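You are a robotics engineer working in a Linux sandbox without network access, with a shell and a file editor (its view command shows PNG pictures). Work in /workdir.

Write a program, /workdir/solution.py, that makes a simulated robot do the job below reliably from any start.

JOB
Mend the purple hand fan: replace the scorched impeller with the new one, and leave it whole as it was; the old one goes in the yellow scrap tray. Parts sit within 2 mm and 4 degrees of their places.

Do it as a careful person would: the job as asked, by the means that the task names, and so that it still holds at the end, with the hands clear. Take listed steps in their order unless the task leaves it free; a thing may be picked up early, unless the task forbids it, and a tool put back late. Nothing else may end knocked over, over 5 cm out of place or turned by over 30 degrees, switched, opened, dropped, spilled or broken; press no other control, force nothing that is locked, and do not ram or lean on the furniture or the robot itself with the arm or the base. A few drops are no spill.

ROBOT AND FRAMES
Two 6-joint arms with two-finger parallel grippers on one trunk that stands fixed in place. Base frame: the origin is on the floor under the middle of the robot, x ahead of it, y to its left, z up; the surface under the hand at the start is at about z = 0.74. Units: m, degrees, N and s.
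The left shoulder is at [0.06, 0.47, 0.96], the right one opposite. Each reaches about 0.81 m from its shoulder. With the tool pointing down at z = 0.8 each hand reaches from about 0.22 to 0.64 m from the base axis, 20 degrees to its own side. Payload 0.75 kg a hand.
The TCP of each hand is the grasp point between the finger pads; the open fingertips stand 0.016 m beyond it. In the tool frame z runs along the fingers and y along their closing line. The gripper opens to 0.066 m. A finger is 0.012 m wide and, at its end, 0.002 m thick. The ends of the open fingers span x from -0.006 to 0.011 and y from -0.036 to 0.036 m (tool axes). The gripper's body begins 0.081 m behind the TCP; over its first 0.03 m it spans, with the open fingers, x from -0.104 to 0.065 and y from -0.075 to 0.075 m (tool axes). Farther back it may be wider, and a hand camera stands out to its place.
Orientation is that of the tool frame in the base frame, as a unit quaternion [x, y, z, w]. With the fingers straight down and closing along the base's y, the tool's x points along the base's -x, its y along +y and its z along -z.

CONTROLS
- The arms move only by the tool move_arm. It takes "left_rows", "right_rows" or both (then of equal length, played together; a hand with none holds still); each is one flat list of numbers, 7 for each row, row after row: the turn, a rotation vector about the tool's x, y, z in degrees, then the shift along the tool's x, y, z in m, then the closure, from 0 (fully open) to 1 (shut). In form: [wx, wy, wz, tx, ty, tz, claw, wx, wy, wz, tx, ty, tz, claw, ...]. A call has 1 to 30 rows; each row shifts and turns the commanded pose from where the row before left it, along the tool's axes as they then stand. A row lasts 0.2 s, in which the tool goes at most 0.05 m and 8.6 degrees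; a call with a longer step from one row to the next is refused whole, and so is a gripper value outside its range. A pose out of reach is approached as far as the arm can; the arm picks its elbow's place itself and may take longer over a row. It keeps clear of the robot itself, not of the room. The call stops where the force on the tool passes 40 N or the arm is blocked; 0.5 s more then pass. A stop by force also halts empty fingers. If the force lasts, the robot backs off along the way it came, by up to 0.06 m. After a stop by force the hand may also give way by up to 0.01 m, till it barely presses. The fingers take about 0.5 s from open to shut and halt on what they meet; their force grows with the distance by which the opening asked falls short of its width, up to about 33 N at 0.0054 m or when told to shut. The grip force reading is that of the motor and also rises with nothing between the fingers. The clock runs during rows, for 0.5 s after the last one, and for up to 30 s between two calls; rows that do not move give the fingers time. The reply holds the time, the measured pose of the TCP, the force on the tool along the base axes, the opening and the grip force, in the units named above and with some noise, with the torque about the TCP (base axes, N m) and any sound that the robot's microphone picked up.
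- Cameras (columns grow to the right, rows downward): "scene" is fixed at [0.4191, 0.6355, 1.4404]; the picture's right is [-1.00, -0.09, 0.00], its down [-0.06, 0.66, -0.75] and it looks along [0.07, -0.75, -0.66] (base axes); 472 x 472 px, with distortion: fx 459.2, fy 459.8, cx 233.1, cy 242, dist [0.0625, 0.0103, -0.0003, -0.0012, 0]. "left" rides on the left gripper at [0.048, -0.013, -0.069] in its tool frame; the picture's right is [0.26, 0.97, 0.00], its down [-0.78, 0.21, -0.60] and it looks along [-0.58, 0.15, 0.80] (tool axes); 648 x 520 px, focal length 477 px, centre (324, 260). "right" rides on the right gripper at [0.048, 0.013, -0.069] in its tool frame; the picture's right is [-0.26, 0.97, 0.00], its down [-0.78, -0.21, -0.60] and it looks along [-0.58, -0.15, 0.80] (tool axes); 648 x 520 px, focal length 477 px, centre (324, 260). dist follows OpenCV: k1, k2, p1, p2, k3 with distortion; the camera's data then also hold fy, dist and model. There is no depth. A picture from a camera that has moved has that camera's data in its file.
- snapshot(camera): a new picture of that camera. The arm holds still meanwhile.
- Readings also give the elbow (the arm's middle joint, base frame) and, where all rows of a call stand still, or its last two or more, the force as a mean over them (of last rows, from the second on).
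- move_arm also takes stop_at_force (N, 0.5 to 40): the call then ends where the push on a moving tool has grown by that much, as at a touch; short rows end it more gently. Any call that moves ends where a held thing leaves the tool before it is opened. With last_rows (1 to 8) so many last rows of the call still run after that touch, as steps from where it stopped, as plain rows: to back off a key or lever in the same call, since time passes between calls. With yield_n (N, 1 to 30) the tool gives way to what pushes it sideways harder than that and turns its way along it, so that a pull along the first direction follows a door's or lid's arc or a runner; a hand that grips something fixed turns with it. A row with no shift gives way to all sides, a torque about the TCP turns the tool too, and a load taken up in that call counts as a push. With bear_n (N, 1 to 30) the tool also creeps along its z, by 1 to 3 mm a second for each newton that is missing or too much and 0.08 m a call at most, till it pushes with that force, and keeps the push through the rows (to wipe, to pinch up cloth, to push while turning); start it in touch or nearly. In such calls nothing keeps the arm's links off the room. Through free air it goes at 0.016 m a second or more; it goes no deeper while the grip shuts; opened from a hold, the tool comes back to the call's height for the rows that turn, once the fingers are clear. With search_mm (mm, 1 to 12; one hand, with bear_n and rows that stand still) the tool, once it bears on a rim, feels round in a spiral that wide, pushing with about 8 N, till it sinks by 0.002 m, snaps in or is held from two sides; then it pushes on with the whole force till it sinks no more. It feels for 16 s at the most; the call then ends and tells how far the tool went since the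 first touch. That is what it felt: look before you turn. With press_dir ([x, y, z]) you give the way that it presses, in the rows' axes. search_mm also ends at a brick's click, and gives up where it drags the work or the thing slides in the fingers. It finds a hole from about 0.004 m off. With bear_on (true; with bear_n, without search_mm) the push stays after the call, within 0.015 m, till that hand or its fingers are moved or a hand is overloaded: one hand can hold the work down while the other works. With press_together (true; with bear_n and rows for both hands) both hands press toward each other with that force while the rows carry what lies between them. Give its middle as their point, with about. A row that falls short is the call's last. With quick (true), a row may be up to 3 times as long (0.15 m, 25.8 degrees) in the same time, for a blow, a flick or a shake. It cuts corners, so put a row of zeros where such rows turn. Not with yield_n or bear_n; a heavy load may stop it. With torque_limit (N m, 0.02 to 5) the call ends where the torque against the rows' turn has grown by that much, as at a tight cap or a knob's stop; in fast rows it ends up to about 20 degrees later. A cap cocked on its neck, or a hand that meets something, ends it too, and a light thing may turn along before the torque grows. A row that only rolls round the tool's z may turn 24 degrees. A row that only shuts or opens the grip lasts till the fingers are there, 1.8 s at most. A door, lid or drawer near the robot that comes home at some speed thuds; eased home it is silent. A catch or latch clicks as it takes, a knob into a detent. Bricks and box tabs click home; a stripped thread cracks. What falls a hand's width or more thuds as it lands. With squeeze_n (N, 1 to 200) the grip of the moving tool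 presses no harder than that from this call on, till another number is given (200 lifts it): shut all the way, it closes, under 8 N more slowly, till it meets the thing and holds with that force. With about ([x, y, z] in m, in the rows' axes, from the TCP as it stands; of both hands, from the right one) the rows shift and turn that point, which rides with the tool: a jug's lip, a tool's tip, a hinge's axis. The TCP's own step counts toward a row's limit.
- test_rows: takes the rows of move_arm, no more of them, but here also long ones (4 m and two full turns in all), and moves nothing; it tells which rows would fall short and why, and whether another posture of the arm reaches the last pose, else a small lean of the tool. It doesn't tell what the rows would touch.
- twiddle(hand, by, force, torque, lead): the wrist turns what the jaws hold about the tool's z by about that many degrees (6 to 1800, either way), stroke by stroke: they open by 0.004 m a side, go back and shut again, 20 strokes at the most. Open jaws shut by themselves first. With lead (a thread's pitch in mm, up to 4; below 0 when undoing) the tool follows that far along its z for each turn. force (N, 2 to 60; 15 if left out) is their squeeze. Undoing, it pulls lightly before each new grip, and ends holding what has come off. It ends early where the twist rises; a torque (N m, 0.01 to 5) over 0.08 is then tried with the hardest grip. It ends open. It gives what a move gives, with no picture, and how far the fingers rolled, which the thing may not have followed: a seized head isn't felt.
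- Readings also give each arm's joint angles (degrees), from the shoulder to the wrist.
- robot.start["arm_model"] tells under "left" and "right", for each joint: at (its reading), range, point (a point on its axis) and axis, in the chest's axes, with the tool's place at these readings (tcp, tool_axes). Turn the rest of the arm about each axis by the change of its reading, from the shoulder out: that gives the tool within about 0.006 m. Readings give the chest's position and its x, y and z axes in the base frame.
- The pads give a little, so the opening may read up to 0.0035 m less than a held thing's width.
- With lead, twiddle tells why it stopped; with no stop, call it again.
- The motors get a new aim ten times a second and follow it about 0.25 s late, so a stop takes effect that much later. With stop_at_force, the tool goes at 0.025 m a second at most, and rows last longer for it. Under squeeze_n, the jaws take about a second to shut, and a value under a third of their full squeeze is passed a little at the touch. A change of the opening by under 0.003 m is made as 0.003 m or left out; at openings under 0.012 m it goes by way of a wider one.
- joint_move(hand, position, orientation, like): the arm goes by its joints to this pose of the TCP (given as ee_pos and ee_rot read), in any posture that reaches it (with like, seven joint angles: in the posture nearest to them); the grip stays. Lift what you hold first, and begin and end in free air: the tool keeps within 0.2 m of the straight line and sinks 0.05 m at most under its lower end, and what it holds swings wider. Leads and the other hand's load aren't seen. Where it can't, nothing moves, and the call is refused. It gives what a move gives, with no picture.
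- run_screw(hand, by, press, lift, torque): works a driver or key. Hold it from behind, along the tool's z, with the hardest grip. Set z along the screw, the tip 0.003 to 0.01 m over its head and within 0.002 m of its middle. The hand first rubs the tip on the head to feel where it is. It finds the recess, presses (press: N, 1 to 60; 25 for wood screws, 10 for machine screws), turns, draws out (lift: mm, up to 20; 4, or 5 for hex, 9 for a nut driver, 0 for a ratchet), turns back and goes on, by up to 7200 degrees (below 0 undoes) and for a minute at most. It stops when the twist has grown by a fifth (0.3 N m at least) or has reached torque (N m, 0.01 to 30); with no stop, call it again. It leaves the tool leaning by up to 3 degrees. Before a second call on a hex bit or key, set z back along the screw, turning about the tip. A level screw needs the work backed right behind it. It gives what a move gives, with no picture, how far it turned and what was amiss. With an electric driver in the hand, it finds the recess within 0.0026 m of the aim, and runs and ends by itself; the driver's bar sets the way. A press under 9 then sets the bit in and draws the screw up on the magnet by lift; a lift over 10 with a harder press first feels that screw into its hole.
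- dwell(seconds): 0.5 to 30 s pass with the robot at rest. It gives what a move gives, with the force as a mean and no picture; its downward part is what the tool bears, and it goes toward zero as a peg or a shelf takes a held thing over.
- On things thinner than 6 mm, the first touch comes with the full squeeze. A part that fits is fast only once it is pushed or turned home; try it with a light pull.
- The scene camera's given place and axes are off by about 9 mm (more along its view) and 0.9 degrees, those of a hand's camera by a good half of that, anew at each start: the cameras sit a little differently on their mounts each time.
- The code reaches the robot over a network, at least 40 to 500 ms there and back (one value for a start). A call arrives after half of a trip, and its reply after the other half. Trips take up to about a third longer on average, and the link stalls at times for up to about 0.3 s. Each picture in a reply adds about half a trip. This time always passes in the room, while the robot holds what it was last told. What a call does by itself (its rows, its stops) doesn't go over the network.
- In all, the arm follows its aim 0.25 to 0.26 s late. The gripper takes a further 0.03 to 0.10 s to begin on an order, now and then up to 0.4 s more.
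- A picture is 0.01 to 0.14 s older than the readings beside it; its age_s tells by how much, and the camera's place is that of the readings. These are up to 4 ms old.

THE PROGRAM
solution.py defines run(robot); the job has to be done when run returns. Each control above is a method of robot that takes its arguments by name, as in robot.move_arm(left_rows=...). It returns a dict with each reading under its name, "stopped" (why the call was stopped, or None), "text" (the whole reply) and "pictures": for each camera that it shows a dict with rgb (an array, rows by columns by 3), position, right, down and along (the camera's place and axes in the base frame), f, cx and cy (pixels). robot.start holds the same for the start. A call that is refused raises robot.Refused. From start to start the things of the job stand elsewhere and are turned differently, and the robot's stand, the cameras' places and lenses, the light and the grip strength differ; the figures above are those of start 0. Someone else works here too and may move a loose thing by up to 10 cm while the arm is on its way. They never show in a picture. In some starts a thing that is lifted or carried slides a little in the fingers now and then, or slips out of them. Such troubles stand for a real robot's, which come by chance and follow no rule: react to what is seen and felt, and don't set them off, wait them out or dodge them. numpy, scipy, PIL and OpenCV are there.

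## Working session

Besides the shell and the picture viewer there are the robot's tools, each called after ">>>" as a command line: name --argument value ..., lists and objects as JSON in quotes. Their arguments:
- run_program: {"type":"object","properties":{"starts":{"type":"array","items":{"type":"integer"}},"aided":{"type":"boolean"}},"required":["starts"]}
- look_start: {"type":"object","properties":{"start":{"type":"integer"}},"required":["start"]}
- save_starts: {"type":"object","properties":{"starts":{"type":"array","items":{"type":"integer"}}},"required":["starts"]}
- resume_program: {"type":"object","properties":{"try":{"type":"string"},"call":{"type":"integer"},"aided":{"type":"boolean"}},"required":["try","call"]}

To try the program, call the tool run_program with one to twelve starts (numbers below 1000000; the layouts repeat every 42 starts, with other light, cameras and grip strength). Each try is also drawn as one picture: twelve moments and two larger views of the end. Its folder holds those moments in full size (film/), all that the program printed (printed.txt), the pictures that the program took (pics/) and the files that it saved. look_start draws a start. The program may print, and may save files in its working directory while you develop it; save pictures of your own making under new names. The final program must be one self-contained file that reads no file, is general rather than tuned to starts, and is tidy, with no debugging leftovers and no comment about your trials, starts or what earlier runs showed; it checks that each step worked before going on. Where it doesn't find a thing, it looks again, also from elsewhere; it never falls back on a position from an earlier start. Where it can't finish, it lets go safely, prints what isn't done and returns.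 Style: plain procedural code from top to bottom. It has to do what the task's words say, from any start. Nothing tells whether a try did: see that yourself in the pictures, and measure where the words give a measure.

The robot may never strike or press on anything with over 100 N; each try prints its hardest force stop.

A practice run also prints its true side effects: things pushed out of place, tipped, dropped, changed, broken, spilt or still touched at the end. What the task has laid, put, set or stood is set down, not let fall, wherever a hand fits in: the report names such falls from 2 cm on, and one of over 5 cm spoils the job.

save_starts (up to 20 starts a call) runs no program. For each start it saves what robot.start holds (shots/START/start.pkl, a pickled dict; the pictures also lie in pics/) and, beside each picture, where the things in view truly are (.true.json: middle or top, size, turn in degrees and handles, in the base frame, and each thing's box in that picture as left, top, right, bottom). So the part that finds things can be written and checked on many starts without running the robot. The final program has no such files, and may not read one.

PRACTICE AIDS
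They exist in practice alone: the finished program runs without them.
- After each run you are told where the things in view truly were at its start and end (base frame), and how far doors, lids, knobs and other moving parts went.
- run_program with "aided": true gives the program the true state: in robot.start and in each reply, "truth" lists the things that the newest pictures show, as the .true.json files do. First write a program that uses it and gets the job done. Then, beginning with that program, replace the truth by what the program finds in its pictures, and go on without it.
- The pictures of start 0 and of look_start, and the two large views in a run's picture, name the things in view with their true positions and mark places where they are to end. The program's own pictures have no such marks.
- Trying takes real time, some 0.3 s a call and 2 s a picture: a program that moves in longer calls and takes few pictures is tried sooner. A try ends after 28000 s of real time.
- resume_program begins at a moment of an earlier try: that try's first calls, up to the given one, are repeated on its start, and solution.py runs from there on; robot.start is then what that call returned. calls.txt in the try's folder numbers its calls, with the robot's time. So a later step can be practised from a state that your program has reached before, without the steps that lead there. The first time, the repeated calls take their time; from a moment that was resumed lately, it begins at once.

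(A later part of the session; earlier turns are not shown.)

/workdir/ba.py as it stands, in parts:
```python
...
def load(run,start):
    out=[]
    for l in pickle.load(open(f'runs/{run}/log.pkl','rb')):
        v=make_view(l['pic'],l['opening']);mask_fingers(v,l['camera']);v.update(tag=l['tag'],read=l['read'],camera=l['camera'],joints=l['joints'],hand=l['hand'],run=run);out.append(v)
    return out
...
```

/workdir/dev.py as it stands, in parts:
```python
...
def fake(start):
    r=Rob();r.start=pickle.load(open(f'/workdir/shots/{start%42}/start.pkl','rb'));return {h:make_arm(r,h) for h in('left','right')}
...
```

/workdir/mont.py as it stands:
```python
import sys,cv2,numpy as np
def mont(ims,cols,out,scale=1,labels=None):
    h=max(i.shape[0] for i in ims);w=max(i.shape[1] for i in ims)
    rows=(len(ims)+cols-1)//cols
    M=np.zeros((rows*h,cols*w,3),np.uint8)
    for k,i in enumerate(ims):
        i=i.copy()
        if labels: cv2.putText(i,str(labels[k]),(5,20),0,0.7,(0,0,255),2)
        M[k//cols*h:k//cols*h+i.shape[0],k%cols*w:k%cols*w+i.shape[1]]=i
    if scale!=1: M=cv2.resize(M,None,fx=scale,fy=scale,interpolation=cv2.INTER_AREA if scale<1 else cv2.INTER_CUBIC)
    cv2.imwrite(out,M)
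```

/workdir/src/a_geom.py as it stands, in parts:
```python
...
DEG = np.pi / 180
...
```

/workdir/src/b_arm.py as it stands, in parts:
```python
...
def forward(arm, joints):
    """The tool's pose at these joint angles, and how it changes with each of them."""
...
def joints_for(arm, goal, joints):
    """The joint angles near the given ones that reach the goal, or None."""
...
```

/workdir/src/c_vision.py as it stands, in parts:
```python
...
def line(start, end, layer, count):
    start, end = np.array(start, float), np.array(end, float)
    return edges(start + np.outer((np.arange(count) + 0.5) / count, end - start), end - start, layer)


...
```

```bash
cd /workdir && sed -n '/release_fan/,$p' runs/013_start2/notes.txt | cut -c1-175 | sed 's/  */ /g'
```

```text
* release_fan 
 > r c121 t167 tip [404.1 23.7 44.4] F [ 3.6 5. -1.5] w0.0 
 > r c122 t169 tip [395.8 15. 47.1] F [ 3.7 4.4 -4.7] w0.0 
 > r c123 t170 tip [392.4 9.5 57.3] F [ 4.3 4.8 -4.9] w0.0 
* go_home right
 > r c124 t172 tip [389.9 7.5 57.7] F [ 2.6 3.7 -4.5] w0.0 
 > r c125 t175 tip [ 271.5 -360.2 237.9] F [3.9 1.9 0.5] w0.0 
grip 8.263397341893747 212.14285714285714 20.0
* grasp left new impeller 3.7 0.349
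 > l c126 t176 tip [473.4 179.5 35.4] F [ 2.7 -1.4 -1.7] w50.0 
 > l c127 t177 tip [473. 180.3 68.8] F [-0.2 0.5 -3. ] w50.0 
 > l c128 t181 tip [249.8 -1.8 68.2] F [-3.4 5.5 1.4] w50.0 
 > l c129 t183 tip [248.3 -0.8 36.7] F [ 1.3 -1.6 2.1] w50.0 
 # s27 c130 fan(405 38 6 y0 t0)
 = match_thing s27 new impeller [247.1 -4.9 4.7] y14.1 t0.8 0.95
 > l c131 t184 tip [247.2 -2.9 29. ] F [-2.8 5.3 1. ] w50.0 
 # s28 c132
 = match_thing s28 new impeller [247.8 -5. 4.6] y14.2 t0.8 0.96
 > l c133 t186 tip [248. -6.3 30.1] F [-2.8 5.2 1.3] w50.0 
 # s29 c134
 = match_thing s29 new impeller [247.5 -5. 4.8] y14.2 t0.9 0.95
 > l c135 t187 tip [247.1 -4.7 30.9] F [ 3.6 -6.1 -4.1] w50.0 
 # s30 c136
 = match_thing s30 new impeller [247.6 -5.1 4.9] y14.1 t0.8 0.96
 > l c137 t189 tip [246.5 -2.3 6.2] F [-3.3 4.6 1.9] w50.0 
 > l c138 t190 tip [247.4 -6.4 7. ] F [-1.4 1.3 1.4] w50.0 
 > l c139 t191 tip [248. -5.8 7.9] F [-2.5 2.2 -1.6] w50.0 
 > l c140 t193 tip [250.1 -6.8 9.4] F [ 0.4 -1.7 0.4] w32.5 {'squeeze_n': 20} 
> l c141 t195 tip [251.2 -6. 29.3] F [ 2.4 -3. -3.8] w32.5 
# s31 c142 new(254 2 19 y69 t3)
= sight_held True in hand [ 4.5 0.1 19.6]; world [251.4 -6. 25.4] y17.1 t3.7
* seat new impeller
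 > l c143 t197 tip [252.4 -4.4 70.1] F [-0.5 -0.7 -3.2] w32.5 
 > l c144 t201 tip [402.2 92.8 70.8] F [-4.3 4.3 0.6] w32.5 
 > l c145 t202 tip [402.5 93.5 69. ] F [-2.5 3. 1.2] w32.5 
 # s32 c146 new(406 96 65 y155 t1)
 = sight_held True in hand [ 4.8 -0. 19.3]; world [402.4 94. 65.3] y102.3 t0.3
 = sight_fan True bias [-3.9 -4.6 -2.3 2.8 -2.4 -5.2] body [-0.6 -0.4 -0. ] off [0. 0. 0. 0. 0. 0.] [100 93] [15, 76]
 > l c147 t204 tip [401.6 90.9 63.9] F [-3.4 3.9 1.2] w32.5 
 # s33 c148 new(405 94 59 y155 t0)
 = sight_held True in hand [ 4.7 -0. 19.4]; world [401.6 91.3 60.1] y102.1 t0.3
 = sight_fan True bias [-3.7 -4.8 -2.3 2.9 -2.3 -5.1] body [-0.5 -0.5 -0. ] off [0. 0. 0. 0. 0. 0.] [100 91] [17, 73]
 # s34 c149
 = sight_held True in hand [ 4.7 -0. 19.4]; world [401.8 91.1 60.1] y102.2 t0.3
 = sight_fan True bias [-3.7 -4.9 -2.3 2.9 -2.3 -5.1] body [-0.5 -0.5 -0. ] off [0. 0. 0. 0. 0. 0.] [100 94] [17, 75]
 > l c150 t206 tip [402.5 89.4 60.4] F [-2.3 2.4 1.4] w32.5 
 > l c151 t207 tip [402.5 89.4 60.3] F [-0.2 0.2 1.3] w32.5 
 > l c152 t208 tip [401.6 92.2 58.8] F [-1.4 3. 1.2] w32.5 
 > l c153 t209 tip [402.2 91.1 59.1] F [0.3 0.8 1.1] w32.5 
 > l c154 t210 tip [400.8 89.5 59.3] F [ 1.2 -3.2 -0.9] w32.5 
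 > l c155 t211 tip [401.2 89.9 59.1] F [ 2.4 -4.5 -3.2] w32.5 
 # s35 c156 new(404 94 55 y154 t1)
 = sight_held True in hand [ 4.7 -0. 19.4]; world [401.2 90.3 55.3] y101.7 t0.1
 = sight_fan True bias [-3.9 -4.7 -2.2 2.9 -2.2 -5.2] body [-0.5 -0.5 -0. ] off [0. 0. 0. 0. 0. 0.] [100 93] [19, 70]
 > l c157 t212 tip [402.9 90.7 61.7] F [ 3.7 -3.5 -2.4] w32.5 
 > l c158 t213 tip [402.5 90.1 61.6] F [-0.8 0. 0.2] w32.5 
 > l c159 t214 tip [400.9 92.8 58.6] F [-4.2 2.5 1.8] w32.5 
 > l c160 t215 tip [402.1 92.1 58.8] F [-3.9 4.4 1.3] w32.5 
 > l c161 t216 tip [403.3 89.3 59.8] F [ 3.2 -3.3 0. ] w32.5 
 > l c162 t217 tip [401.8 91. 58.8] F [ 4.3 -4.3 -3.1] w32.5 
 # s36 c163 new(405 95 54 y154 t1)
 = sight_held True in hand [ 4.8 -0. 19.4]; world [401.7 91.5 55. ] y101.8 t0.3
 = sight_fan True bias [-4.1 -4.9 -2.2 2.9 -2.3 -5.2] body [-0.5 -0.5 0. ] off [0. 0. 0. 0. 0. 0.] [100 93] [18, 69]
> l c164 t219 tip [399.7 92.5 56.3] F [ 0.6 0.9 -0.5] w32.5 
h 10 left [-2.2 1.8 8.5]
> l c165 t220 tip [400.3 91.7 54.3] F [-3.4 3.8 1.5] w32.5 
h 8 left [-1.6 1.1 6.5]
> l c166 t222 tip [402. 89.8 54.2] F [-3.8 4.6 1.5] w32.5 
h 6 left [ 0.1 -0.8 6.4]
> l c167 t223 tip [404.1 90.4 53.6] F [ 1.3 -1.4 3.8] w32.5 
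h 4 left [ 2. -0.2 5.8]
> l c168 t225 tip [401.2 91.6 49.3] F [-0.8 0. 3.2] w32.5 
h 2 left [-0.7 0.9 1.5]
> l c169 t226 tip [401.2 90.8 48.9] F [-1.9 0.9 5.7] w32.5 
h 0 left [-0.7 0.2 1.1]
> l c170 t228 tip [402.3 90.4 48.8] F [-5.7 5. 11.6] w32.5 
h -2 left [ 0.3 -0.2 1. ]
# s37 c171 new(405 94 44 y154 t0) fan(405 37 6 y0 t0)
= sight_held True in hand [ 4.7 -0.1 19.5]; world [402.3 90.8 45. ] y101.7 t0.6
= sight_fan True bias [-4.3 -4.9 -2. 2.9 -2.3 -5.3] body [-0.3 -0.7 0. ] off [0. 0. 0. 0. 0. 0.] [100 95] [20, 61]
> l c172 t231 tip [402.2 90.3 48.9] F [-4.2 4.1 12.9] w32.5 {'bear_n': 10} 
left [ 0.3 -0.2 1.1]
# s38 c173
= sight_held True in hand [ 4.7 -0. 19.4]; world [402.2 90.7 45.1] y101.7 t0.6
= sight_fan True bias [-4.4 -4.9 -2. 2.9 -2.3 -5.2] body [-0.3 -0.7 0.1] off [0. 0. 0. 0. 0. 0.] [100 94] [20, 60]
> l c174 t234 tip [402.9 89.7 46.6] F [-7.8 7.8 20.8] w33.0 {'bear_n': 20} ['heard: snap']
left [ 1. -0.8 -1.2]
# s39 c175 new(405 94 43 y154 t0)
= sight_held True in hand [ 5.4 0.1 17.9]; world [402.2 91.1 44. ] y101.5 t0.4
= sight_fan True bias [-4.6 -4.9 -1.8 2.9 -2.4 -5.2] body [-0.2 -0.7 0. ] off [0. 0. 0. 0. 0. 0.] [100 92] [19, 58]
> l c176 t236 tip [403. 89.7 46.7] F [-2. 2.2 3.6] w33.0 {'bear_n': 30} stopped in row 6 (left hand): the force on the tool passed its limit at 44 N (the readings are fr
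left [ 1. -0.7 -1.1]
# s40 c177 new(405 95 44 y154 t0) fan(405 38 6 y0 t0)
= sight_held True in hand [ 5.7 0.1 17.4]; world [402. 91.3 44.5] y101.6 t0.5
= sight_fan True bias [-4.4 -5. -2.1 2.9 -2.2 -5.3] body [-0.1 -0.6 0. ] off [0. 0. 0. 0. 0. 0.] [100 94] [19, 60]
* let_go left 0.035
 > l c178 t238 tip [404.7 90.9 47.2] F [-0.8 2. 0.1] w50.0 ['stops so far: 1, the hardest at 44 N']
 > l c179 t240 tip [403.4 89.7 82.7] F [-0.5 -0.6 -4.3] w50.0 ['stops so far: 1, the hardest at 44 N']
# s41 c180 new(405 94 44 y154 t0) fan(405 37 6 y0 t0)
= sight_fan True bias [-3.6 -5.1 -2.4 3. -2.4 -5.1] body [-0.3 -0.7 -0. ] off [-0.2 0.1 0.3 -0.3 -0.2 -0.4] [77 87 96] [10, 52, 73]
grip 0.0327734187624001 -45.0 14.999999999999998
* grasp left duct -0.785 0.262
 > l c181 t242 tip [403.6 88.1 83.7] F [ 0.1 -0.1 -3.4] w62.0 ['stops so far: 1, the hardest at 44 N']
 > l c182 t243 tip [510.7 99.4 73.2] F [-7. 4.6 0.3] w62.0 ['stops so far: 1, the hardest at 44 N']
 > l c183 t244 tip [509.1 99.2 50.9] F [ 0.1 -0.7 2.5] w62.0 ['stops so far: 1, the hardest at 44 N']
 # s42 c184
 = match_thing s42 duct [510.2 96.8 0.6] y5.2 t0.8 0.89
 > l c185 t246 tip [509.8 97.6 37.3] F [ 1.3 -0.6 2.3] w62.0 ['stops so far: 1, the hardest at 44 N']
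 # s43 c186
 = match_thing s43 duct [510.4 97.4 0.6] y5.2 t0.8 0.86
 > l c187 t249 tip [509.5 97.9 8.5] F [-1.1 0.6 3. ] w62.0 ['stops so far: 1, the hardest at 44 N']
 > l c188 t250 tip [508.8 96.7 8.7] F [ 1.5 -2. -2. ] w62.0 ['stops so far: 1, the hardest at 44 N']
 > l c189 t251 tip [509.3 96.6 8.9] F [ 3.7 -4.2 -2.1] w62.0 ['stops so far: 1, the hardest at 44 N']
 > l c190 t252 tip [510.3 97.6 8.7] F [ 4.2 -3.5 -2.5] w62.0 ['stops so far: 1, the hardest at 44 N']
 > l c191 t254 tip [510.3 97.6 9. ] F [ 6.3 -4.4 0. ] w47.8 {'squeeze_n': 14} ['stops so far: 1, the hardest at 44 N']
> l c192 t256 tip [508.2 99.6 24.9] F [-1.1 1.3 -3.5] w47.8 ['stops so far: 1, the hardest at 44 N']
# s44 c193 duct(511 104 16 y6 t1)
= sight_held True in hand [ 5.2 -0. 23.6]; world [508.1 99.6 17. ] y5.0 t0.1
* seat duct
 > l c194 t258 tip [509.8 98.8 77.8] F [ 0.3 -0.3 -3.9] w47.8 ['stops so far: 1, the hardest at 44 N']
 > l c195 t260 tip [402.2 91. 78.2] F [ 5. -4.2 -2.3] w47.8 ['stops so far: 1, the hardest at 44 N']
 > l c196 t261 tip [401.4 90.6 76.8] F [ 2.6 -2.6 0.4] w47.8 ['stops so far: 1, the hardest at 44 N']
 # s45 c197 duct(405 96 68 y0 t0)
 = sight_held True in hand [ 5.2 -0.1 23.6]; world [401.3 90.7 68.9] y-0.8 t0.3
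 = sight_fan True bias [-2.9 -3.6 -3.1 3.2 -2.3 -4.9] body [-0.3 -0.8 -0.1] off [-0.1 0. -0. 0.1 -0.1 -0.3] [100 91 93] [20, 59, 13]
 > l c198 t262 tip [402.4 91.5 69.5] F [-1.4 1.6 1.3] w47.8 ['stops so far: 1, the hardest at 44 N']
 > l c199 t263 tip [400.5 91.2 69.8] F [-4.4 4.3 0.3] w47.8 ['stops so far: 1, the hardest at 44 N']
 > l c200 t264 tip [401.7 90.9 70.4] F [-2.9 3.6 1.2] w47.8 ['stops so far: 1, the hardest at 44 N']
 > l c201 t265 tip [402.9 89.7 70.7] F [-0.5 0.8 -0.2] w47.8 ['stops so far: 1, the hardest at 44 N']
 > l c202 t266 tip [402.5 90.2 70.6] F [-2.1 2.1 -1.2] w47.8 ['stops so far: 1, the hardest at 44 N']
 > l c203 t267 tip [401.9 90.8 70.8] F [ 0.8 -1. -1.6] w47.8 ['stops so far: 1, the hardest at 44 N']
 # s46 c204 duct(405 94 62 y0 t0)
 = sight_held True in hand [ 5.2 -0.1 23.6]; world [401.8 90.9 62.9] y-1.3 t0.1
 = sight_fan True bias [-3.2 -3.5 -3. 3.1 -2.3 -4.9] body [-0.4 -0.7 -0.1] off [-0. 0. -0. -0. -0. -0.1] [100 91 83] [21, 59, 5]
 > l c205 t269 tip [401.7 90.8 71.1] F [-0.5 1.3 0.5] w47.8 ['stops so far: 1, the hardest at 44 N']
 > l c206 t270 tip [402.6 89.5 71.7] F [ 0. -0.6 0.2] w47.8 ['stops so far: 1, the hardest at 44 N']
 > l c207 t271 tip [401.2 91. 70.6] F [-4.4 4.5 1.3] w47.8 ['stops so far: 1, the hardest at 44 N']
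 > l c208 t272 tip [401.9 90.5 71.1] F [-4.3 4.1 1.4] w47.8 ['stops so far: 1, the hardest at 44 N']
 > l c209 t273 tip [402.2 90.5 71.2] F [-1.3 0.8 1.7] w47.8 ['stops so far: 1, the hardest at 44 N']
 # s47 c210 duct(405 94 63 y0 t0)
 = sight_held True in hand [ 5.2 -0.1 23.6]; world [402.1 90.5 63.3] y-1.0 t0.1
 = sight_fan True bias [-3. -3.2 -2.8 3.1 -2.3 -5. ] body [-0.4 -0.7 -0.1] off [-0. 0. -0. 0. -0. -0.1] [100 89 89] [21, 58, 8]
 # s48 c211
 = sight_held True in hand [ 5.2 -0.1 23.6]; world [402.3 90.9 63.5] y-1.1 t0.1
 = sight_fan True bias [-3. -3.1 -2.8 3.1 -2.4 -5. ] body [-0.4 -0.6 -0.1] off [-0.1 0. -0. 0. -0.1 -0.1] [100 92 100] [21, 60, 9]
 > l c212 t276 tip [402.9 92.1 54.4] F [ 0.4 -0.6 2.2] w47.8 ['stops so far: 1, the hardest at 44 N']
 > l c213 t277 tip [401.4 92.2 53. ] F [-4.9 4.1 0.8] w47.8 ['stops so far: 1, the hardest at 44 N']
 > l c214 t278 tip [401.9 91.5 54.1] F [-3.2 3.4 -0.4] w47.8 ['stops so far: 1, the hardest at 44 N']
 > l c215 t279 tip [402.1 89.8 54.9] F [ 0.8 -1.1 -1.9] w47.8 ['stops so far: 1, the hardest at 44 N']
 > l c216 t280 tip [401.9 89.6 55. ] F [ 3.1 -3.5 -2.5] w47.8 ['stops so far: 1, the hardest at 44 N']
 > l c217 t281 tip [401.9 89.5 55.6] F [ 3.8 -5.4 -3.5] w47.8 ['stops so far: 1, the hardest at 44 N']
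 # s49 c218 duct(405 93 47 y0 t0)
 = sight_held True in hand [ 5.2 -0. 23.6]; world [401.8 89.5 47.7] y-1.0 t0.2
 = sight_fan False bias [-3.4 -3.3 -2.9 3. -2.3 -5.1] body [-0.4 -0.7 0. ] off [0. 0. 0. 0. 0. 0.] [100 90 0] [24, 46, 0]
 > l c219 t283 tip [401. 92.7 54.2] F [ 5. -4.3 -2.1] w47.8 ['stops so far: 1, the hardest at 44 N']
 > l c220 t284 tip [401.1 92.7 54.3] F [-2. 1.6 -1.6] w47.8 ['stops so far: 1, the hardest at 44 N']
 > l c221 t285 tip [401.5 90.2 56.5] F [-4. 4.1 0.6] w47.8 ['stops so far: 1, the hardest at 44 N']
 > l c222 t286 tip [402. 90. 56.4] F [-1.9 2.9 1.7] w47.8 ['stops so far: 1, the hardest at 44 N']
 > l c223 t287 tip [403. 91.4 54.5] F [-2.7 3.2 1.5] w47.8 ['stops so far: 1, the hardest at 44 N']
 > l c224 t288 tip [402.9 91.6 54.5] F [-0.8 0.7 -0.2] w47.8 ['stops so far: 1, the hardest at 44 N']
 # s50 c225 duct(405 95 46 y0 t0)
 = sight_held True in hand [ 5.2 -0. 23.6]; world [402.7 91.7 46.6] y-1.0 t0.2
 = sight_fan False bias [-3.5 -3.4 -2.8 3. -2.4 -5. ] body [-0.4 -0.7 0. ] off [0. 0. 0. 0. 0. 0.] [100 91 0] [23, 43, 0]
 > l c226 t289 tip [402. 90.1 54.6] F [ 5.1 -4.1 -2.4] w47.8 ['stops so far: 1, the hardest at 44 N']
 > l c227 t290 tip [401.8 90.3 54.6] F [ 4.6 -4.2 -3.2] w47.8 ['stops so far: 1, the hardest at 44 N']
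 > l c228 t291 tip [402. 90.6 55.8] F [ 4.2 -4.9 -2.3] w47.8 ['stops so far: 1, the hardest at 44 N']
 # s51 c229 duct(404 94 47 y0 t0)
 = sight_held True in hand [ 5.2 -0. 23.6]; world [401.9 90.7 47.9] y-0.9 t0.1
 = sight_fan False bias [-3.7 -3.5 -2.8 3. -2.3 -5.1] body [-0.4 -0.6 0. ] off [0. 0. 0. 0. 0. 0.] [100 88 0] [24, 43, 0]
> l c230 t293 tip [400.4 91.1 51.8] F [-0.3 -0.1 1.9] w47.8 ['stops so far: 1, the hardest at 44 N']
h 6 left [-1.6 0.3 4.9]
> l c231 t294 tip [401.5 91. 50.3] F [-4. 3. 2.3] w47.8 ['stops so far: 1, the hardest at 44 N']
h 4 left [-0.6 0.1 3.4]
> l c232 t296 tip [402.8 90.7 48.8] F [-0.5 0.1 1.9] w47.8 ['stops so far: 1, the hardest at 44 N']
h 2 left [ 0.7 -0.1 1.9]
> l c233 t297 tip [402.9 91. 46.9] F [0. 0.8 3.4] w47.8 ['stops so far: 1, the hardest at 44 N']
h 0 left [ 0.8 0.2 -0. ]
> l c234 t299 tip [403. 90.8 46.8] F [0.8 0.2 7. ] w47.8 ['stops so far: 1, the hardest at 44 N']
h -2 left [ 0.9 0. -0.1]
# s52 c235 duct(405 94 39 y0 t0)
= sight_held True in hand [ 5.1 -0. 23.7]; world [403. 90.9 38.8] y-0.8 t0.3
= sight_fan False bias [-3.7 -3.3 -2.6 3. -2.3 -5.1] body [-0.3 -0.7 -0. ] off [0. 0. 0. 0. 0. 0.] [100 93 0] [23, 38, 0]
> l c236 t302 tip [403.2 90.7 46.7] F [-1. 2.1 10.1] w47.8 {'bear_n': 10} ['stops so far: 1, the hardest at 44 N']
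left [ 1. -0.1 -0.2]
# s53 c237
= sight_held True in hand [ 5.2 0. 23.7]; world [403.1 90.8 38.8] y-0.9 t0.2
= sight_fan False bias [-3.7 -3.3 -2.5 2.9 -2.3 -5. ] body [-0.3 -0.7 -0. ] off [0. 0. 0. 0. 0. 0.] [100 93 0] [23, 38, 0]
* let_go left 0.035
 > l c238 t303 tip [402.2 91.7 43. ] F [ 1.3 -1.2 1.7] w61.7 ['stops so far: 1, the hardest at 44 N']
 > l c239 t306 tip [399.7 93. 74.1] F [ 1.8 -1.1 -3.8] w61.7 ['stops so far: 1, the hardest at 44 N']
# s54 c240
= sight_fan True bias [-3. -3.3 -2.7 3. -2.4 -4.9] body [-0.4 -0.8 -0.1] off [ 0.3 -0.3 0.1 -0.1 -0.3 0.1] [100 89 92] [24, 51, 95]
grip 0.011500719446218709 -45.0 14.999999999999998
* grasp left cup -0.785 0.262
 > l c241 t308 tip [400.5 91.8 76. ] F [ 3.2 -3. -2.7] w65.8 ['stops so far: 1, the hardest at 44 N']
 > l c242 t309 tip [400.1 92.3 77.2] F [ 1.2 -0.7 -3.5] w65.8 ['stops so far: 1, the hardest at 44 N']
 > l c243 t310 tip [285.9 92.4 72.2] F [ 3.9 -5.1 -1.1] w65.8 ['stops so far: 1, the hardest at 44 N']
 > l c244 t311 tip [287.4 90. 48.9] F [-0.9 1.3 1.6] w65.8 ['stops so far: 1, the hardest at 44 N']
 # s55 c245
 = match_thing s55 cup [290.6 89.5 0.2] y-13.7 t0.7 0.96
 > l c246 t313 tip [288.6 92. 33.6] F [-0.4 -2.2 2.4] w65.8 ['stops so far: 1, the hardest at 44 N']
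 # s56 c247
 = match_thing s56 cup [291.1 89.5 -0.1] y-13.5 t0.7 0.96
 > l c248 t314 tip [289.2 93.7 34.5] F [ 1.7 -1. -2.8] w65.8 ['stops so far: 1, the hardest at 44 N']
 # s57 c249
 = match_thing s57 cup [290.9 89.7 -0. ] y-13.5 t0.8 0.96
 > l c250 t316 tip [290.4 91.6 38.1] F [-0.1 0.4 -2.9] w65.8 ['stops so far: 1, the hardest at 44 N']
 # s58 c251
 = match_thing s58 cup [291.2 89.7 0.1] y-13.5 t0.6 0.96
 > l c252 t317 tip [289.8 88.8 39.6] F [ 0.8 0.5 -2.7] w65.8 ['stops so far: 1, the hardest at 44 N']
 # s59 c253
 = match_thing s59 cup [291.1 89.8 -0. ] y-13.5 t0.6 0.96
 > l c254 t319 tip [289.3 88.3 39.9] F [ 0.3 -0.9 -3. ] w65.8 ['stops so far: 1, the hardest at 44 N']
 > l c255 t321 tip [288.6 92.1 2. ] F [-0.4 -0.6 3.5] w65.8 ['stops so far: 1, the hardest at 44 N']
 > l c256 t322 tip [290.4 91.3 3. ] F [ 2.7 -4.3 -3.2] w65.8 ['stops so far: 1, the hardest at 44 N']
 > l c257 t324 tip [291.6 90.1 6.9] F [ 1.9 -3. -3.3] w65.8 ['stops so far: 1, the hardest at 44 N']
 > l c258 t325 tip [291.1 90.8 7. ] F [-0.5 -1.3 0.5] w59.5 {'squeeze_n': 20} ['stops so far: 1, the hardest at 44 N']
> l c259 t327 tip [290.7 91.6 24.6] F [ 1.5 -2.5 -4.3] w59.5 ['stops so far: 1, the hardest at 44 N']
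# s60 c260 cup(293 95 17 y-13 t0)
= sight_held True in hand [ 4.3 0.2 22.9]; world [291.1 91.2 17.6] y-13.7 t0.9
* seat cup
 > l c261 t330 tip [290.3 94.2 79.9] F [-1.2 0. -3. ] w59.5 ['stops so far: 1, the hardest at 44 N']
 > l c262 t331 tip [397. 94.6 74.3] F [-4.4 4.6 1.5] w59.5 ['stops so far: 1, the hardest at 44 N']
 > l c263 t332 tip [399.9 91.4 79.6] F [ 0.4 -0.1 -2.2] w59.5 ['stops so far: 1, the hardest at 44 N']
 # s61 c264 cup(403 94 72 y0 t1)
 = sight_held True in hand [ 4.3 0.2 22.8]; world [400.4 91.1 72.7] y-0.9 t0.5
 = sight_fan True bias [-3.1 -3.5 -3.2 3.2 -2.4 -5. ] body [-0.2 -0.7 -0.2] off [ 0.2 -0.2 0.1 0.1 0.1 0. ] [100 89 85] [21, 34, 11]
 > l c265 t334 tip [400.7 90.8 77.9] F [ 2.2 -2.6 -0.1] w59.5 ['stops so far: 1, the hardest at 44 N']
 > l c266 t335 tip [400.4 91.7 75.6] F [-0.7 0.5 1. ] w59.5 ['stops so far: 1, the hardest at 44 N']
 > l c267 t336 tip [399.2 93.1 73.4] F [-3.3 2.9 0.8] w59.5 ['stops so far: 1, the hardest at 44 N']
 > l c268 t337 tip [401. 93.4 73.7] F [-0.1 0.3 -1.1] w59.5 ['stops so far: 1, the hardest at 44 N']
 > l c269 t338 tip [401.8 92.9 75.6] F [-0.7 2.1 -1.9] w59.5 ['stops so far: 1, the hardest at 44 N']
 > l c270 t339 tip [400.9 91.6 76. ] F [-0.5 -0.7 -1. ] w59.5 ['stops so far: 1, the hardest at 44 N']
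 # s62 c271 cup(404 95 69 y0 t1)
 = sight_held True in hand [ 4.3 0.2 22.8]; world [401.4 91.2 69.1] y-1.0 t0.4
 = sight_fan True bias [-3.3 -3.5 -3.3 3.2 -2.3 -5. ] body [-0.2 -0.7 -0.2] off [ 0.1 -0.2 0.1 0.1 0.1 0. ] [100 89 83] [22, 33, 10]
 > l c272 t341 tip [401.2 91.7 76.2] F [ 0.5 -0.9 -2.6] w59.5 ['stops so far: 1, the hardest at 44 N']
 > l c273 t342 tip [402.9 89.5 77.3] F [ 4. -3.3 -1. ] w59.5 ['stops so far: 1, the hardest at 44 N']
 > l c274 t343 tip [401.7 90.8 75.9] F [ 5.8 -4.1 -2.5] w59.5 ['stops so far: 1, the hardest at 44 N']
 # s63 c275 cup(405 94 69 y0 t0)
 = sight_held True in hand [ 4.3 0.2 22.8]; world [402.2 90.5 69. ] y-1.5 t0.5
 = sight_fan True bias [-3.1 -3.7 -3.3 3.1 -2.2 -4.9] body [-0.1 -0.7 -0.2] off [ 0.2 -0.2 0.1 0.1 0.1 0. ] [100 89 93] [20, 32, 13]
 # s64 c276
 = sight_held True in hand [ 4.3 0.2 22.8]; world [402.3 90.3 69. ] y-1.4 t0.3
 = sight_fan True bias [-3.5 -3.3 -3.8 3.2 -2.1 -4.9] body [-0.1 -0.8 -0.3] off [ 0.1 -0.2 0.1 0.1 0.1 0. ] [100 89 85] [20, 34, 11]
 > l c277 t346 tip [398.5 93.7 48.7] F [ 0.5 -1.1 3.7] w59.5 ['stops so far: 1, the hardest at 44 N']
 > l c278 t347 tip [398.6 93.8 48.9] F [ 3. -2.2 -2.3] w59.5 ['stops so far: 1, the hardest at 44 N']
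 > l c279 t348 tip [398.8 93.4 50.6] F [ 2.7 -2.4 -3.7] w59.5 ['stops so far: 1, the hardest at 44 N']
 > l c280 t349 tip [399.9 92.2 53.1] F [-0.4 -0.1 -3.5] w59.5 ['stops so far: 1, the hardest at 44 N']
 > l c281 t350 tip [401.1 92. 53.9] F [ 0.7 -0.7 -3.3] w59.5 ['stops so far: 1, the hardest at 44 N']
 > l c282 t351 tip [401.5 90.4 54.7] F [ 2.3 -3.3 -3.4] w59.5 ['stops so far: 1, the hardest at 44 N']
 # s65 c283 cup(405 93 49 y0 t1) duct(404 96 39 y-1 t0) new(404 95 44 y155 t0) fan(405 38 6 y1 t0)
 = sight_held True in hand [ 4.4 0.2 22.8]; world [402. 90. 47.8] y-1.1 t0.3
 = sight_fan True bias [-3.6 -4.2 -3.2 3.3 -2.1 -5.1] body [-0.8 -0.1 -0. ] off [-0.1 0.3 -0.1 -0.1 -0.1 -0.3] [100 89 75] [25, 31, 12]
 > l c284 t353 tip [398.5 94.2 51.9] F [ 5.1 -4.8 -2.7] w59.5 ['stops so far: 1, the hardest at 44 N']
 > l c285 t354 tip [398.5 94.3 52. ] F [ 0.2 -0.1 -3. ] w59.5 ['stops so far: 1, the hardest at 44 N']
 > l c286 t355 tip [399.6 93.5 53.9] F [-2.2 1. -2.3] w59.5 ['stops so far: 1, the hardest at 44 N']
 > l c287 t356 tip [400.6 92.4 55.5] F [-2.8 3.1 -0.9] w59.5 ['stops so far: 1, the hardest at 44 N']
 > l c288 t357 tip [402.9 91. 56.4] F [ 3.5 -3.6 -0.8] w59.5 ['stops so far: 1, the hardest at 44 N']
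 > l c289 t358 tip [400.6 94.3 52.1] F [ 1.9 -2.4 0.8] w59.5 ['stops so far: 1, the hardest at 44 N']
 # s66 c290 cup(404 98 46 y0 t0) duct(404 96 39 y0 t0)
 = sight_held True in hand [ 4.3 0.2 22.8]; world [401.1 94. 45.2] y-0.6 t0.3
 = sight_fan False bias [-3.9 -4. -3.1 3.4 -2.1 -5.1] body [-1. -0. -0.] off [0. 0. 0. 0. 0. 0.] [100 92 0] [26, 11, 0]
 > l c291 t360 tip [398.6 94.5 52.6] F [-2.5 2.4 0.2] w59.5 ['stops so far: 1, the hardest at 44 N']
 > l c292 t360 tip [399. 93.4 52.5] F [-4.7 4.4 1. ] w59.5 ['stops so far: 1, the hardest at 44 N']
 > l c293 t362 tip [399.8 92.2 54.1] F [-2.7 2.6 1.1] w59.5 ['stops so far: 1, the hardest at 44 N']
 > l c294 t363 tip [400.6 91.4 55. ] F [-2.5 1.8 -0.3] w59.5 ['stops so far: 1, the hardest at 44 N']
 > l c295 t364 tip [400.8 91.3 55.1] F [ 0.3 0.3 -0.6] w59.5 ['stops so far: 1, the hardest at 44 N']
 > l c296 t365 tip [401.3 91. 54.4] F [ 3.9 -4.1 -1.8] w59.5 ['stops so far: 1, the hardest at 44 N']
 # s67 c297 cup(404 95 48 y0 t0)
 = sight_held True in hand [ 4.4 0.2 22.8]; world [401.8 90.6 47.5] y-1.1 t0.3
 = sight_fan True bias [-3.8 -4. -3.2 3.3 -2. -5.1] body [-0.9 -0.1 0. ] off [-0.1 0.1 -0.1 -0.1 -0.1 -0.4] [100 93 80] [24, 25, 8]
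 > l c298 t366 tip [400.3 92.2 53.9] F [ 2.7 -1.7 -1.6] w59.5 ['stops so far: 1, the hardest at 44 N']
 > l c299 t367 tip [401. 93.4 53.9] F [ 0.4 0.7 -1.9] w59.5 ['stops so far: 1, the hardest at 44 N']
 > l c300 t368 tip [399.8 92.5 54. ] F [-0.9 1.3 -1.8] w59.5 ['stops so far: 1, the hardest at 44 N']
 > l c301 t369 tip [399.5 92.7 54.1] F [-1.9 2.5 -0.7] w59.5 ['stops so far: 1, the hardest at 44 N']
 > l c302 t370 tip [400.2 90.1 55.8] F [-0.3 -1. -0.1] w59.5 ['stops so far: 1, the hardest at 44 N']
 > l c303 t371 tip [400.7 90.5 55.7] F [-0.5 0.3 -0.2] w59.5 ['stops so far: 1, the hardest at 44 N']
 # s68 c304 cup(404 94 49 y0 t0)
 = sight_held True in hand [ 4.4 0.2 22.8]; world [401.2 90.2 48.9] y-1.1 t0.2
 = sight_fan True bias [-3.9 -4. -3.3 3.3 -2.1 -5.1] body [-0.9 -0. 0.1] off [-0.1 0.2 -0.1 -0.1 -0.1 -0.4] [100 94 67] [24, 29, 8]
 > l c305 t373 tip [401.2 91.5 55.2] F [1.1 0.2 2. ] w59.5 ['stops so far: 1, the hardest at 44 N']
 > l c306 t374 tip [401.3 91.5 55.1] F [ 0.3 -1.6 1.8] w59.5 ['stops so far: 1, the hardest at 44 N']
 > l c307 t375 tip [400.8 92.1 54.7] F [ 0.3 -1.6 1.1] w59.5 ['stops so far: 1, the hardest at 44 N']
> l c308 t376 tip [400.7 92.5 49.5] F [-0.6 0.9 4.1] w59.5 ['stops so far: 1, the hardest at 44 N']
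h 4 left [-0.3 0.5 0.6]
> l c309 t377 tip [400.7 92.5 49.7] F [ 0.4 -2.2 2.4] w59.5 ['stops so far: 1, the hardest at 44 N']
h 2 left [-0.3 0.5 0.8]
> l c310 t378 tip [400.9 92.4 49.5] F [-1.4 2. 5.6] w59.5 ['stops so far: 1, the hardest at 44 N']
h 0 left [0. 0.5 0.6]
> l c311 t380 tip [401.6 91.8 49.1] F [-4.7 4.6 11.9] w59.5 ['stops so far: 1, the hardest at 44 N']
h -2 left [ 0.6 -0.2 0.2]
# s69 c312 cup(405 95 43 y0 t0) duct(405 96 39 y0 t0) new(405 96 44 y154 t0) fan(405 39 6 y0 t0)
= sight_held True in hand [ 4.3 0.2 22.8]; world [402.2 91.4 42.2] y-1.2 t0.3
= sight_fan False bias [-4. -3.8 -2.7 3.1 -2.2 -5.1] body [-0.7 0.3 0.1] off [0. 0. 0. 0. 0. 0.] [100 100 0] [24, 15, 0]
> l c313 t383 tip [401.8 91.4 49.1] F [-2.2 4. 11.5] w59.5 {'bear_n': 10} ['stops so far: 1, the hardest at 44 N']
left [ 0.8 -0.5 0.2]
# s70 c314 new(405 95 44 y154 t0) fan(405 38 6 y0 t0)
= sight_held True in hand [ 4.3 0.2 22.8]; world [402.4 91.1 42.2] y-1.3 t0.3
= sight_fan False bias [-4. -3.7 -2.7 3.2 -2.2 -5. ] body [-0.6 0.3 0. ] off [0. 0. 0. 0. 0. 0.] [100 100 0] [24, 15, 0]
> l c315 t386 tip [402.7 90.4 46.9] F [-6.6 6.9 20.8] w59.5 {'bear_n': 20} ['heard: snap', 'stops so far: 1, the hardest at 44 N']
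left [ 1.6 -1.5 -2. ]
# s71 c316 cup(405 95 42 y-1 t0) duct(405 95 38 y0 t0)
= sight_held True in hand [ 4.6 0.1 21.7]; world [402.8 90.4 41. ] y-1.4 t0.3
= sight_fan False bias [-4.2 -3.4 -2.5 3. -2.2 -5.1] body [ 0.1 -0.6 0.1] off [0. 0. 0. 0. 0. 0.] [100 100 0] [24, 15, 0]
> l c317 t389 tip [404.6 89.2 42.6] F [-10.7 12.6 33.6] w59.0 {'bear_n': 30} ['stops so far: 1, the hardest at 44 N']
left [ 3.4 -2.6 -6.3]
# s72 c318 cup(406 95 42 y-1 t0) new(406 95 43 y154 t0) fan(406 38 6 y0 t0)
= sight_held True in hand [ 5.4 0. 17.1]; world [403.4 90.6 41. ] y-1.4 t0.3
= sight_fan False bias [-4.6 -3.5 -2.5 3. -2.3 -5.1] body [ 0.2 -0.6 0. ] off [0. 0. 0. 0. 0. 0.] [100 100 0] [23, 15, 0]
* let_go left 0.035
 > l c319 t391 tip [398.3 93.5 18.6] F [ 0.6 -0.8 2.4] w66.0 ['stops so far: 1, the hardest at 44 N']
 > l c320 t395 tip [398.8 95.7 53.3] F [ 0.6 0.4 -4.1] w66.0 ['stops so far: 1, the hardest at 44 N']
# s73 c321 cup(405 95 42 y0 t0) duct(405 95 39 y0 t0) new(405 95 44 y154 t0) fan(405 38 6 y0 t0)
= sight_fan True bias [-3.5 -3.5 -2.8 3. -2.3 -5.1] body [-0.3 -0.5 0.1] off [ 0.1 -0.1 -0.1 -0. -0.3 -0.6] [ 96 100 89] [27, 18, 118]
* go_home left
 > l c322 t397 tip [398.3 97.7 72.2] F [ 0.4 0.7 -2.7] w66.0 ['stops so far: 1, the hardest at 44 N']
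 > l c323 t400 tip [272.7 359.5 228.5] F [ 3.9 -3.5 0.6] w66.0 ['stops so far: 1, the hardest at 44 N']
```

```bash
cd /workdir && cat > t9.py <<'EOF'
from dev import *
M=pickle.load(open('runs/013_start2/moves.pkl','rb'));A=fake(2);arm=A['left']
rows=[]
for m in M:
    if m['hand']!='left' or m['call']>171: continue
    q=m['joints'];qa=joints_for(arm,m['aim'],q);J=forward(arm,q)[1]
    tau=-J.T@np.r_[m['force'],m['torque']]
    rows.append((m['call'],q,qa-q,tau,m['held']))
c=np.array([r[0] for r in rows]);Q=np.array([r[1] for r in rows]);E=np.array([r[2] for r in rows]);T=np.array([r[3] for r in rows])
import matplotlib;matplotlib.use('Agg');import matplotlib.pyplot as plt
f,ax=plt.subplots(2,6,figsize=(20,8))
dq=np.r_[np.zeros((1,6)),np.diff(Q,axis=0)]/DEG
for j in range(6):
    k=np.polyfit(T[:,j],E[:,j]/DEG,1);res=E[:,j]/DEG-np.polyval(k,T[:,j])
    print(j,'deg/Nm %.3f off %.3f res %.3f'%(k[0],k[1],res.std()),'K %.1f Nm/rad'%(1/(k[0]*DEG)))
    ax[0,j].scatter(T[:,j],E[:,j]/DEG,c=Q[:,1]/DEG,s=10);ax[1,j].scatter(np.sign(dq[:,j])*np.sqrt(abs(dq[:,j])),E[:,j]/DEG,c=Q[:,1]/DEG,s=10);ax[1,j].grid();ax[0,j].grid()
plt.tight_layout();plt.savefig('v/o.png',dpi=80)
EOF
python3 t9.py
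```

```text
Traceback (most recent call last):
  File "/workdir/t9.py", line 10, in <module>
    import matplotlib;matplotlib.use('Agg');import matplotlib.pyplot as plt
    ^^^^^^^^^^^^^^^^^
ModuleNotFoundError: No module named 'matplotlib'
```

View /workdir/v/o.png

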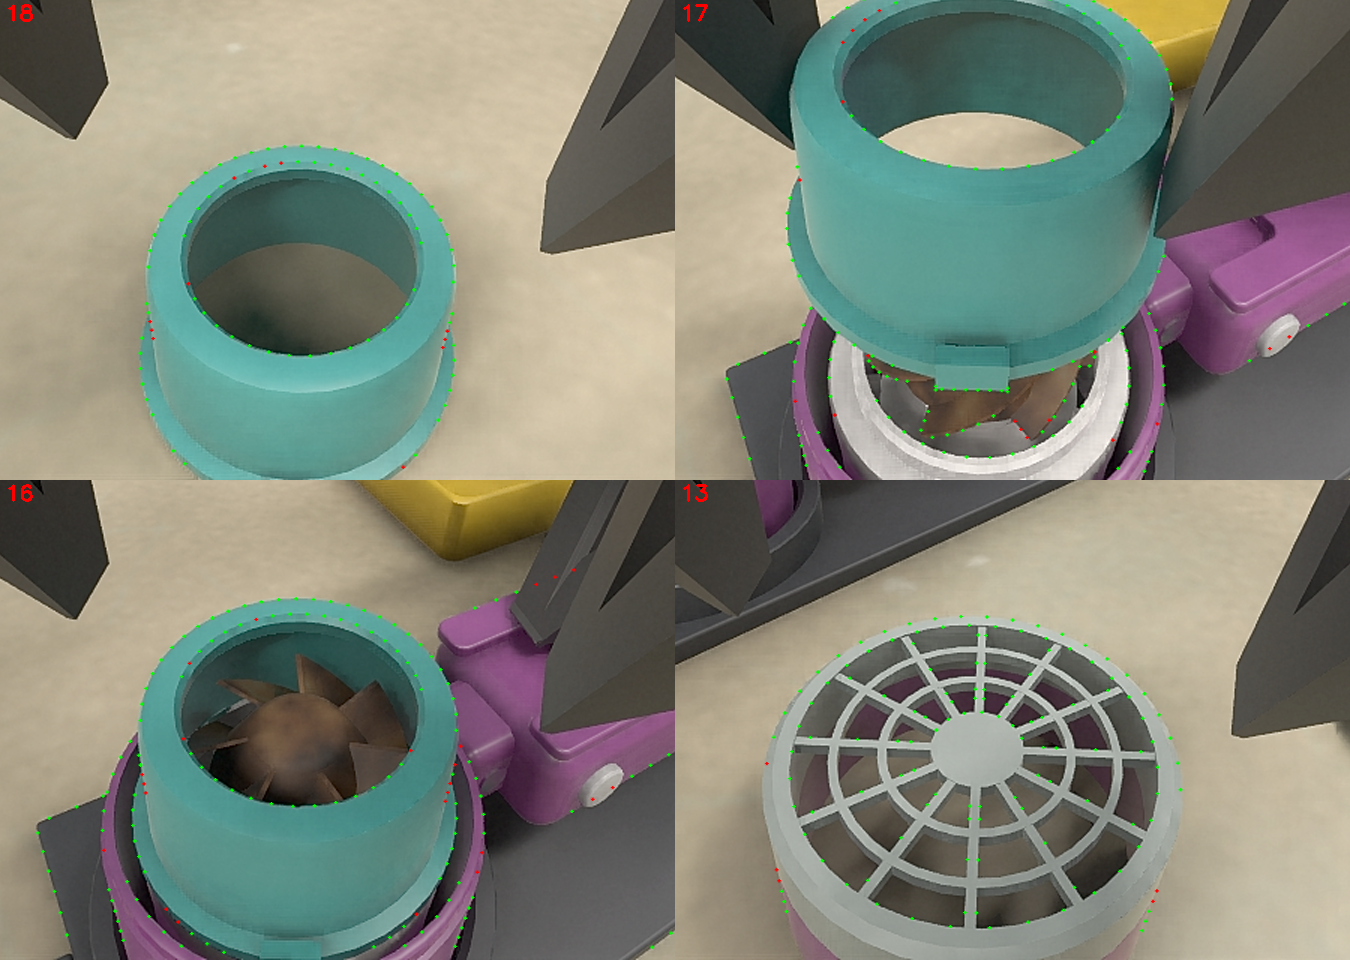

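```bash
cd /workdir && cat >> dev.py <<'EOF'
def scatter(x,y,c=None,title='',w=300,h=300):
    im=np.full((h,w,3),255,'u1');x=np.array(x,float);y=np.array(y,float)
    x0,x1,y0,y1=x.min(),x.max(),y.min(),y.max();X=lambda v:int(15+(v-x0)/(x1-x0+1e-9)*(w-30));Y=lambda v:int(h-15-(v-y0)/(y1-y0+1e-9)*(h-45))
    cv2.line(im,(X(0),0),(X(0),h),(200,200,200));cv2.line(im,(0,Y(0)),(w,Y(0)),(200,200,200))
    c=np.zeros(len(x)) if c is None else (np.array(c,float)-np.min(c))/(np.ptp(c)+1e-9)
    for a,b,k in zip(x,y,c): cv2.circle(im,(X(a),Y(b)),2,(int(255*(1-k)),0,int(255*k)),-1)
    cv2.putText(im,'%s x[%.2f %.2f] y[%.2f %.2f]'%(title,x0,x1,y0,y1),(2,14),0,.42,(0,0,0),1);cv2.rectangle(im,(0,0),(w-1,h-1),(0,0,0));return im
EOF
python3 - <<'EOF'
s=open('/workdir/t9.py').read()
a=s.index('import matplotlib')
s=s[:a]+'''dq=np.r_[np.zeros((1,6)),np.diff(Q,axis=0)]/DEG;I=[];I2=[]
for j in range(6):
    k=np.polyfit(T[:,j],E[:,j]/DEG,1);res=E[:,j]/DEG-np.polyval(k,T[:,j])
    print(j,'deg/Nm %.3f off %.3f res %.3f'%(k[0],k[1],res.std()),'K %.1f Nm/rad'%(1/(k[0]*DEG)))
    I.append(scatter(T[:,j],E[:,j]/DEG,Q[:,1],'j%d'%j));I2.append(scatter(np.sign(dq[:,j])*abs(dq[:,j])**.33,E[:,j]/DEG,Q[:,1],'j%d'%j))
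mont(I+I2,6,'v/o.png')
'''
open('/workdir/t9.py','w').write(s)
EOF
python3 t9.py
```

```text
0 deg/Nm 0.301 off 0.109 res 0.190 K 190.2 Nm/rad
1 deg/Nm 0.386 off -0.124 res 0.476 K 148.6 Nm/rad
2 deg/Nm 0.207 off 0.071 res 0.258 K 277.1 Nm/rad
3 deg/Nm 0.173 off 0.150 res 0.416 K 331.0 Nm/rad
4 deg/Nm 0.091 off -0.127 res 0.272 K 632.1 Nm/rad
5 deg/Nm 3.706 off -0.020 res 0.384 K 15.5 Nm/rad
```

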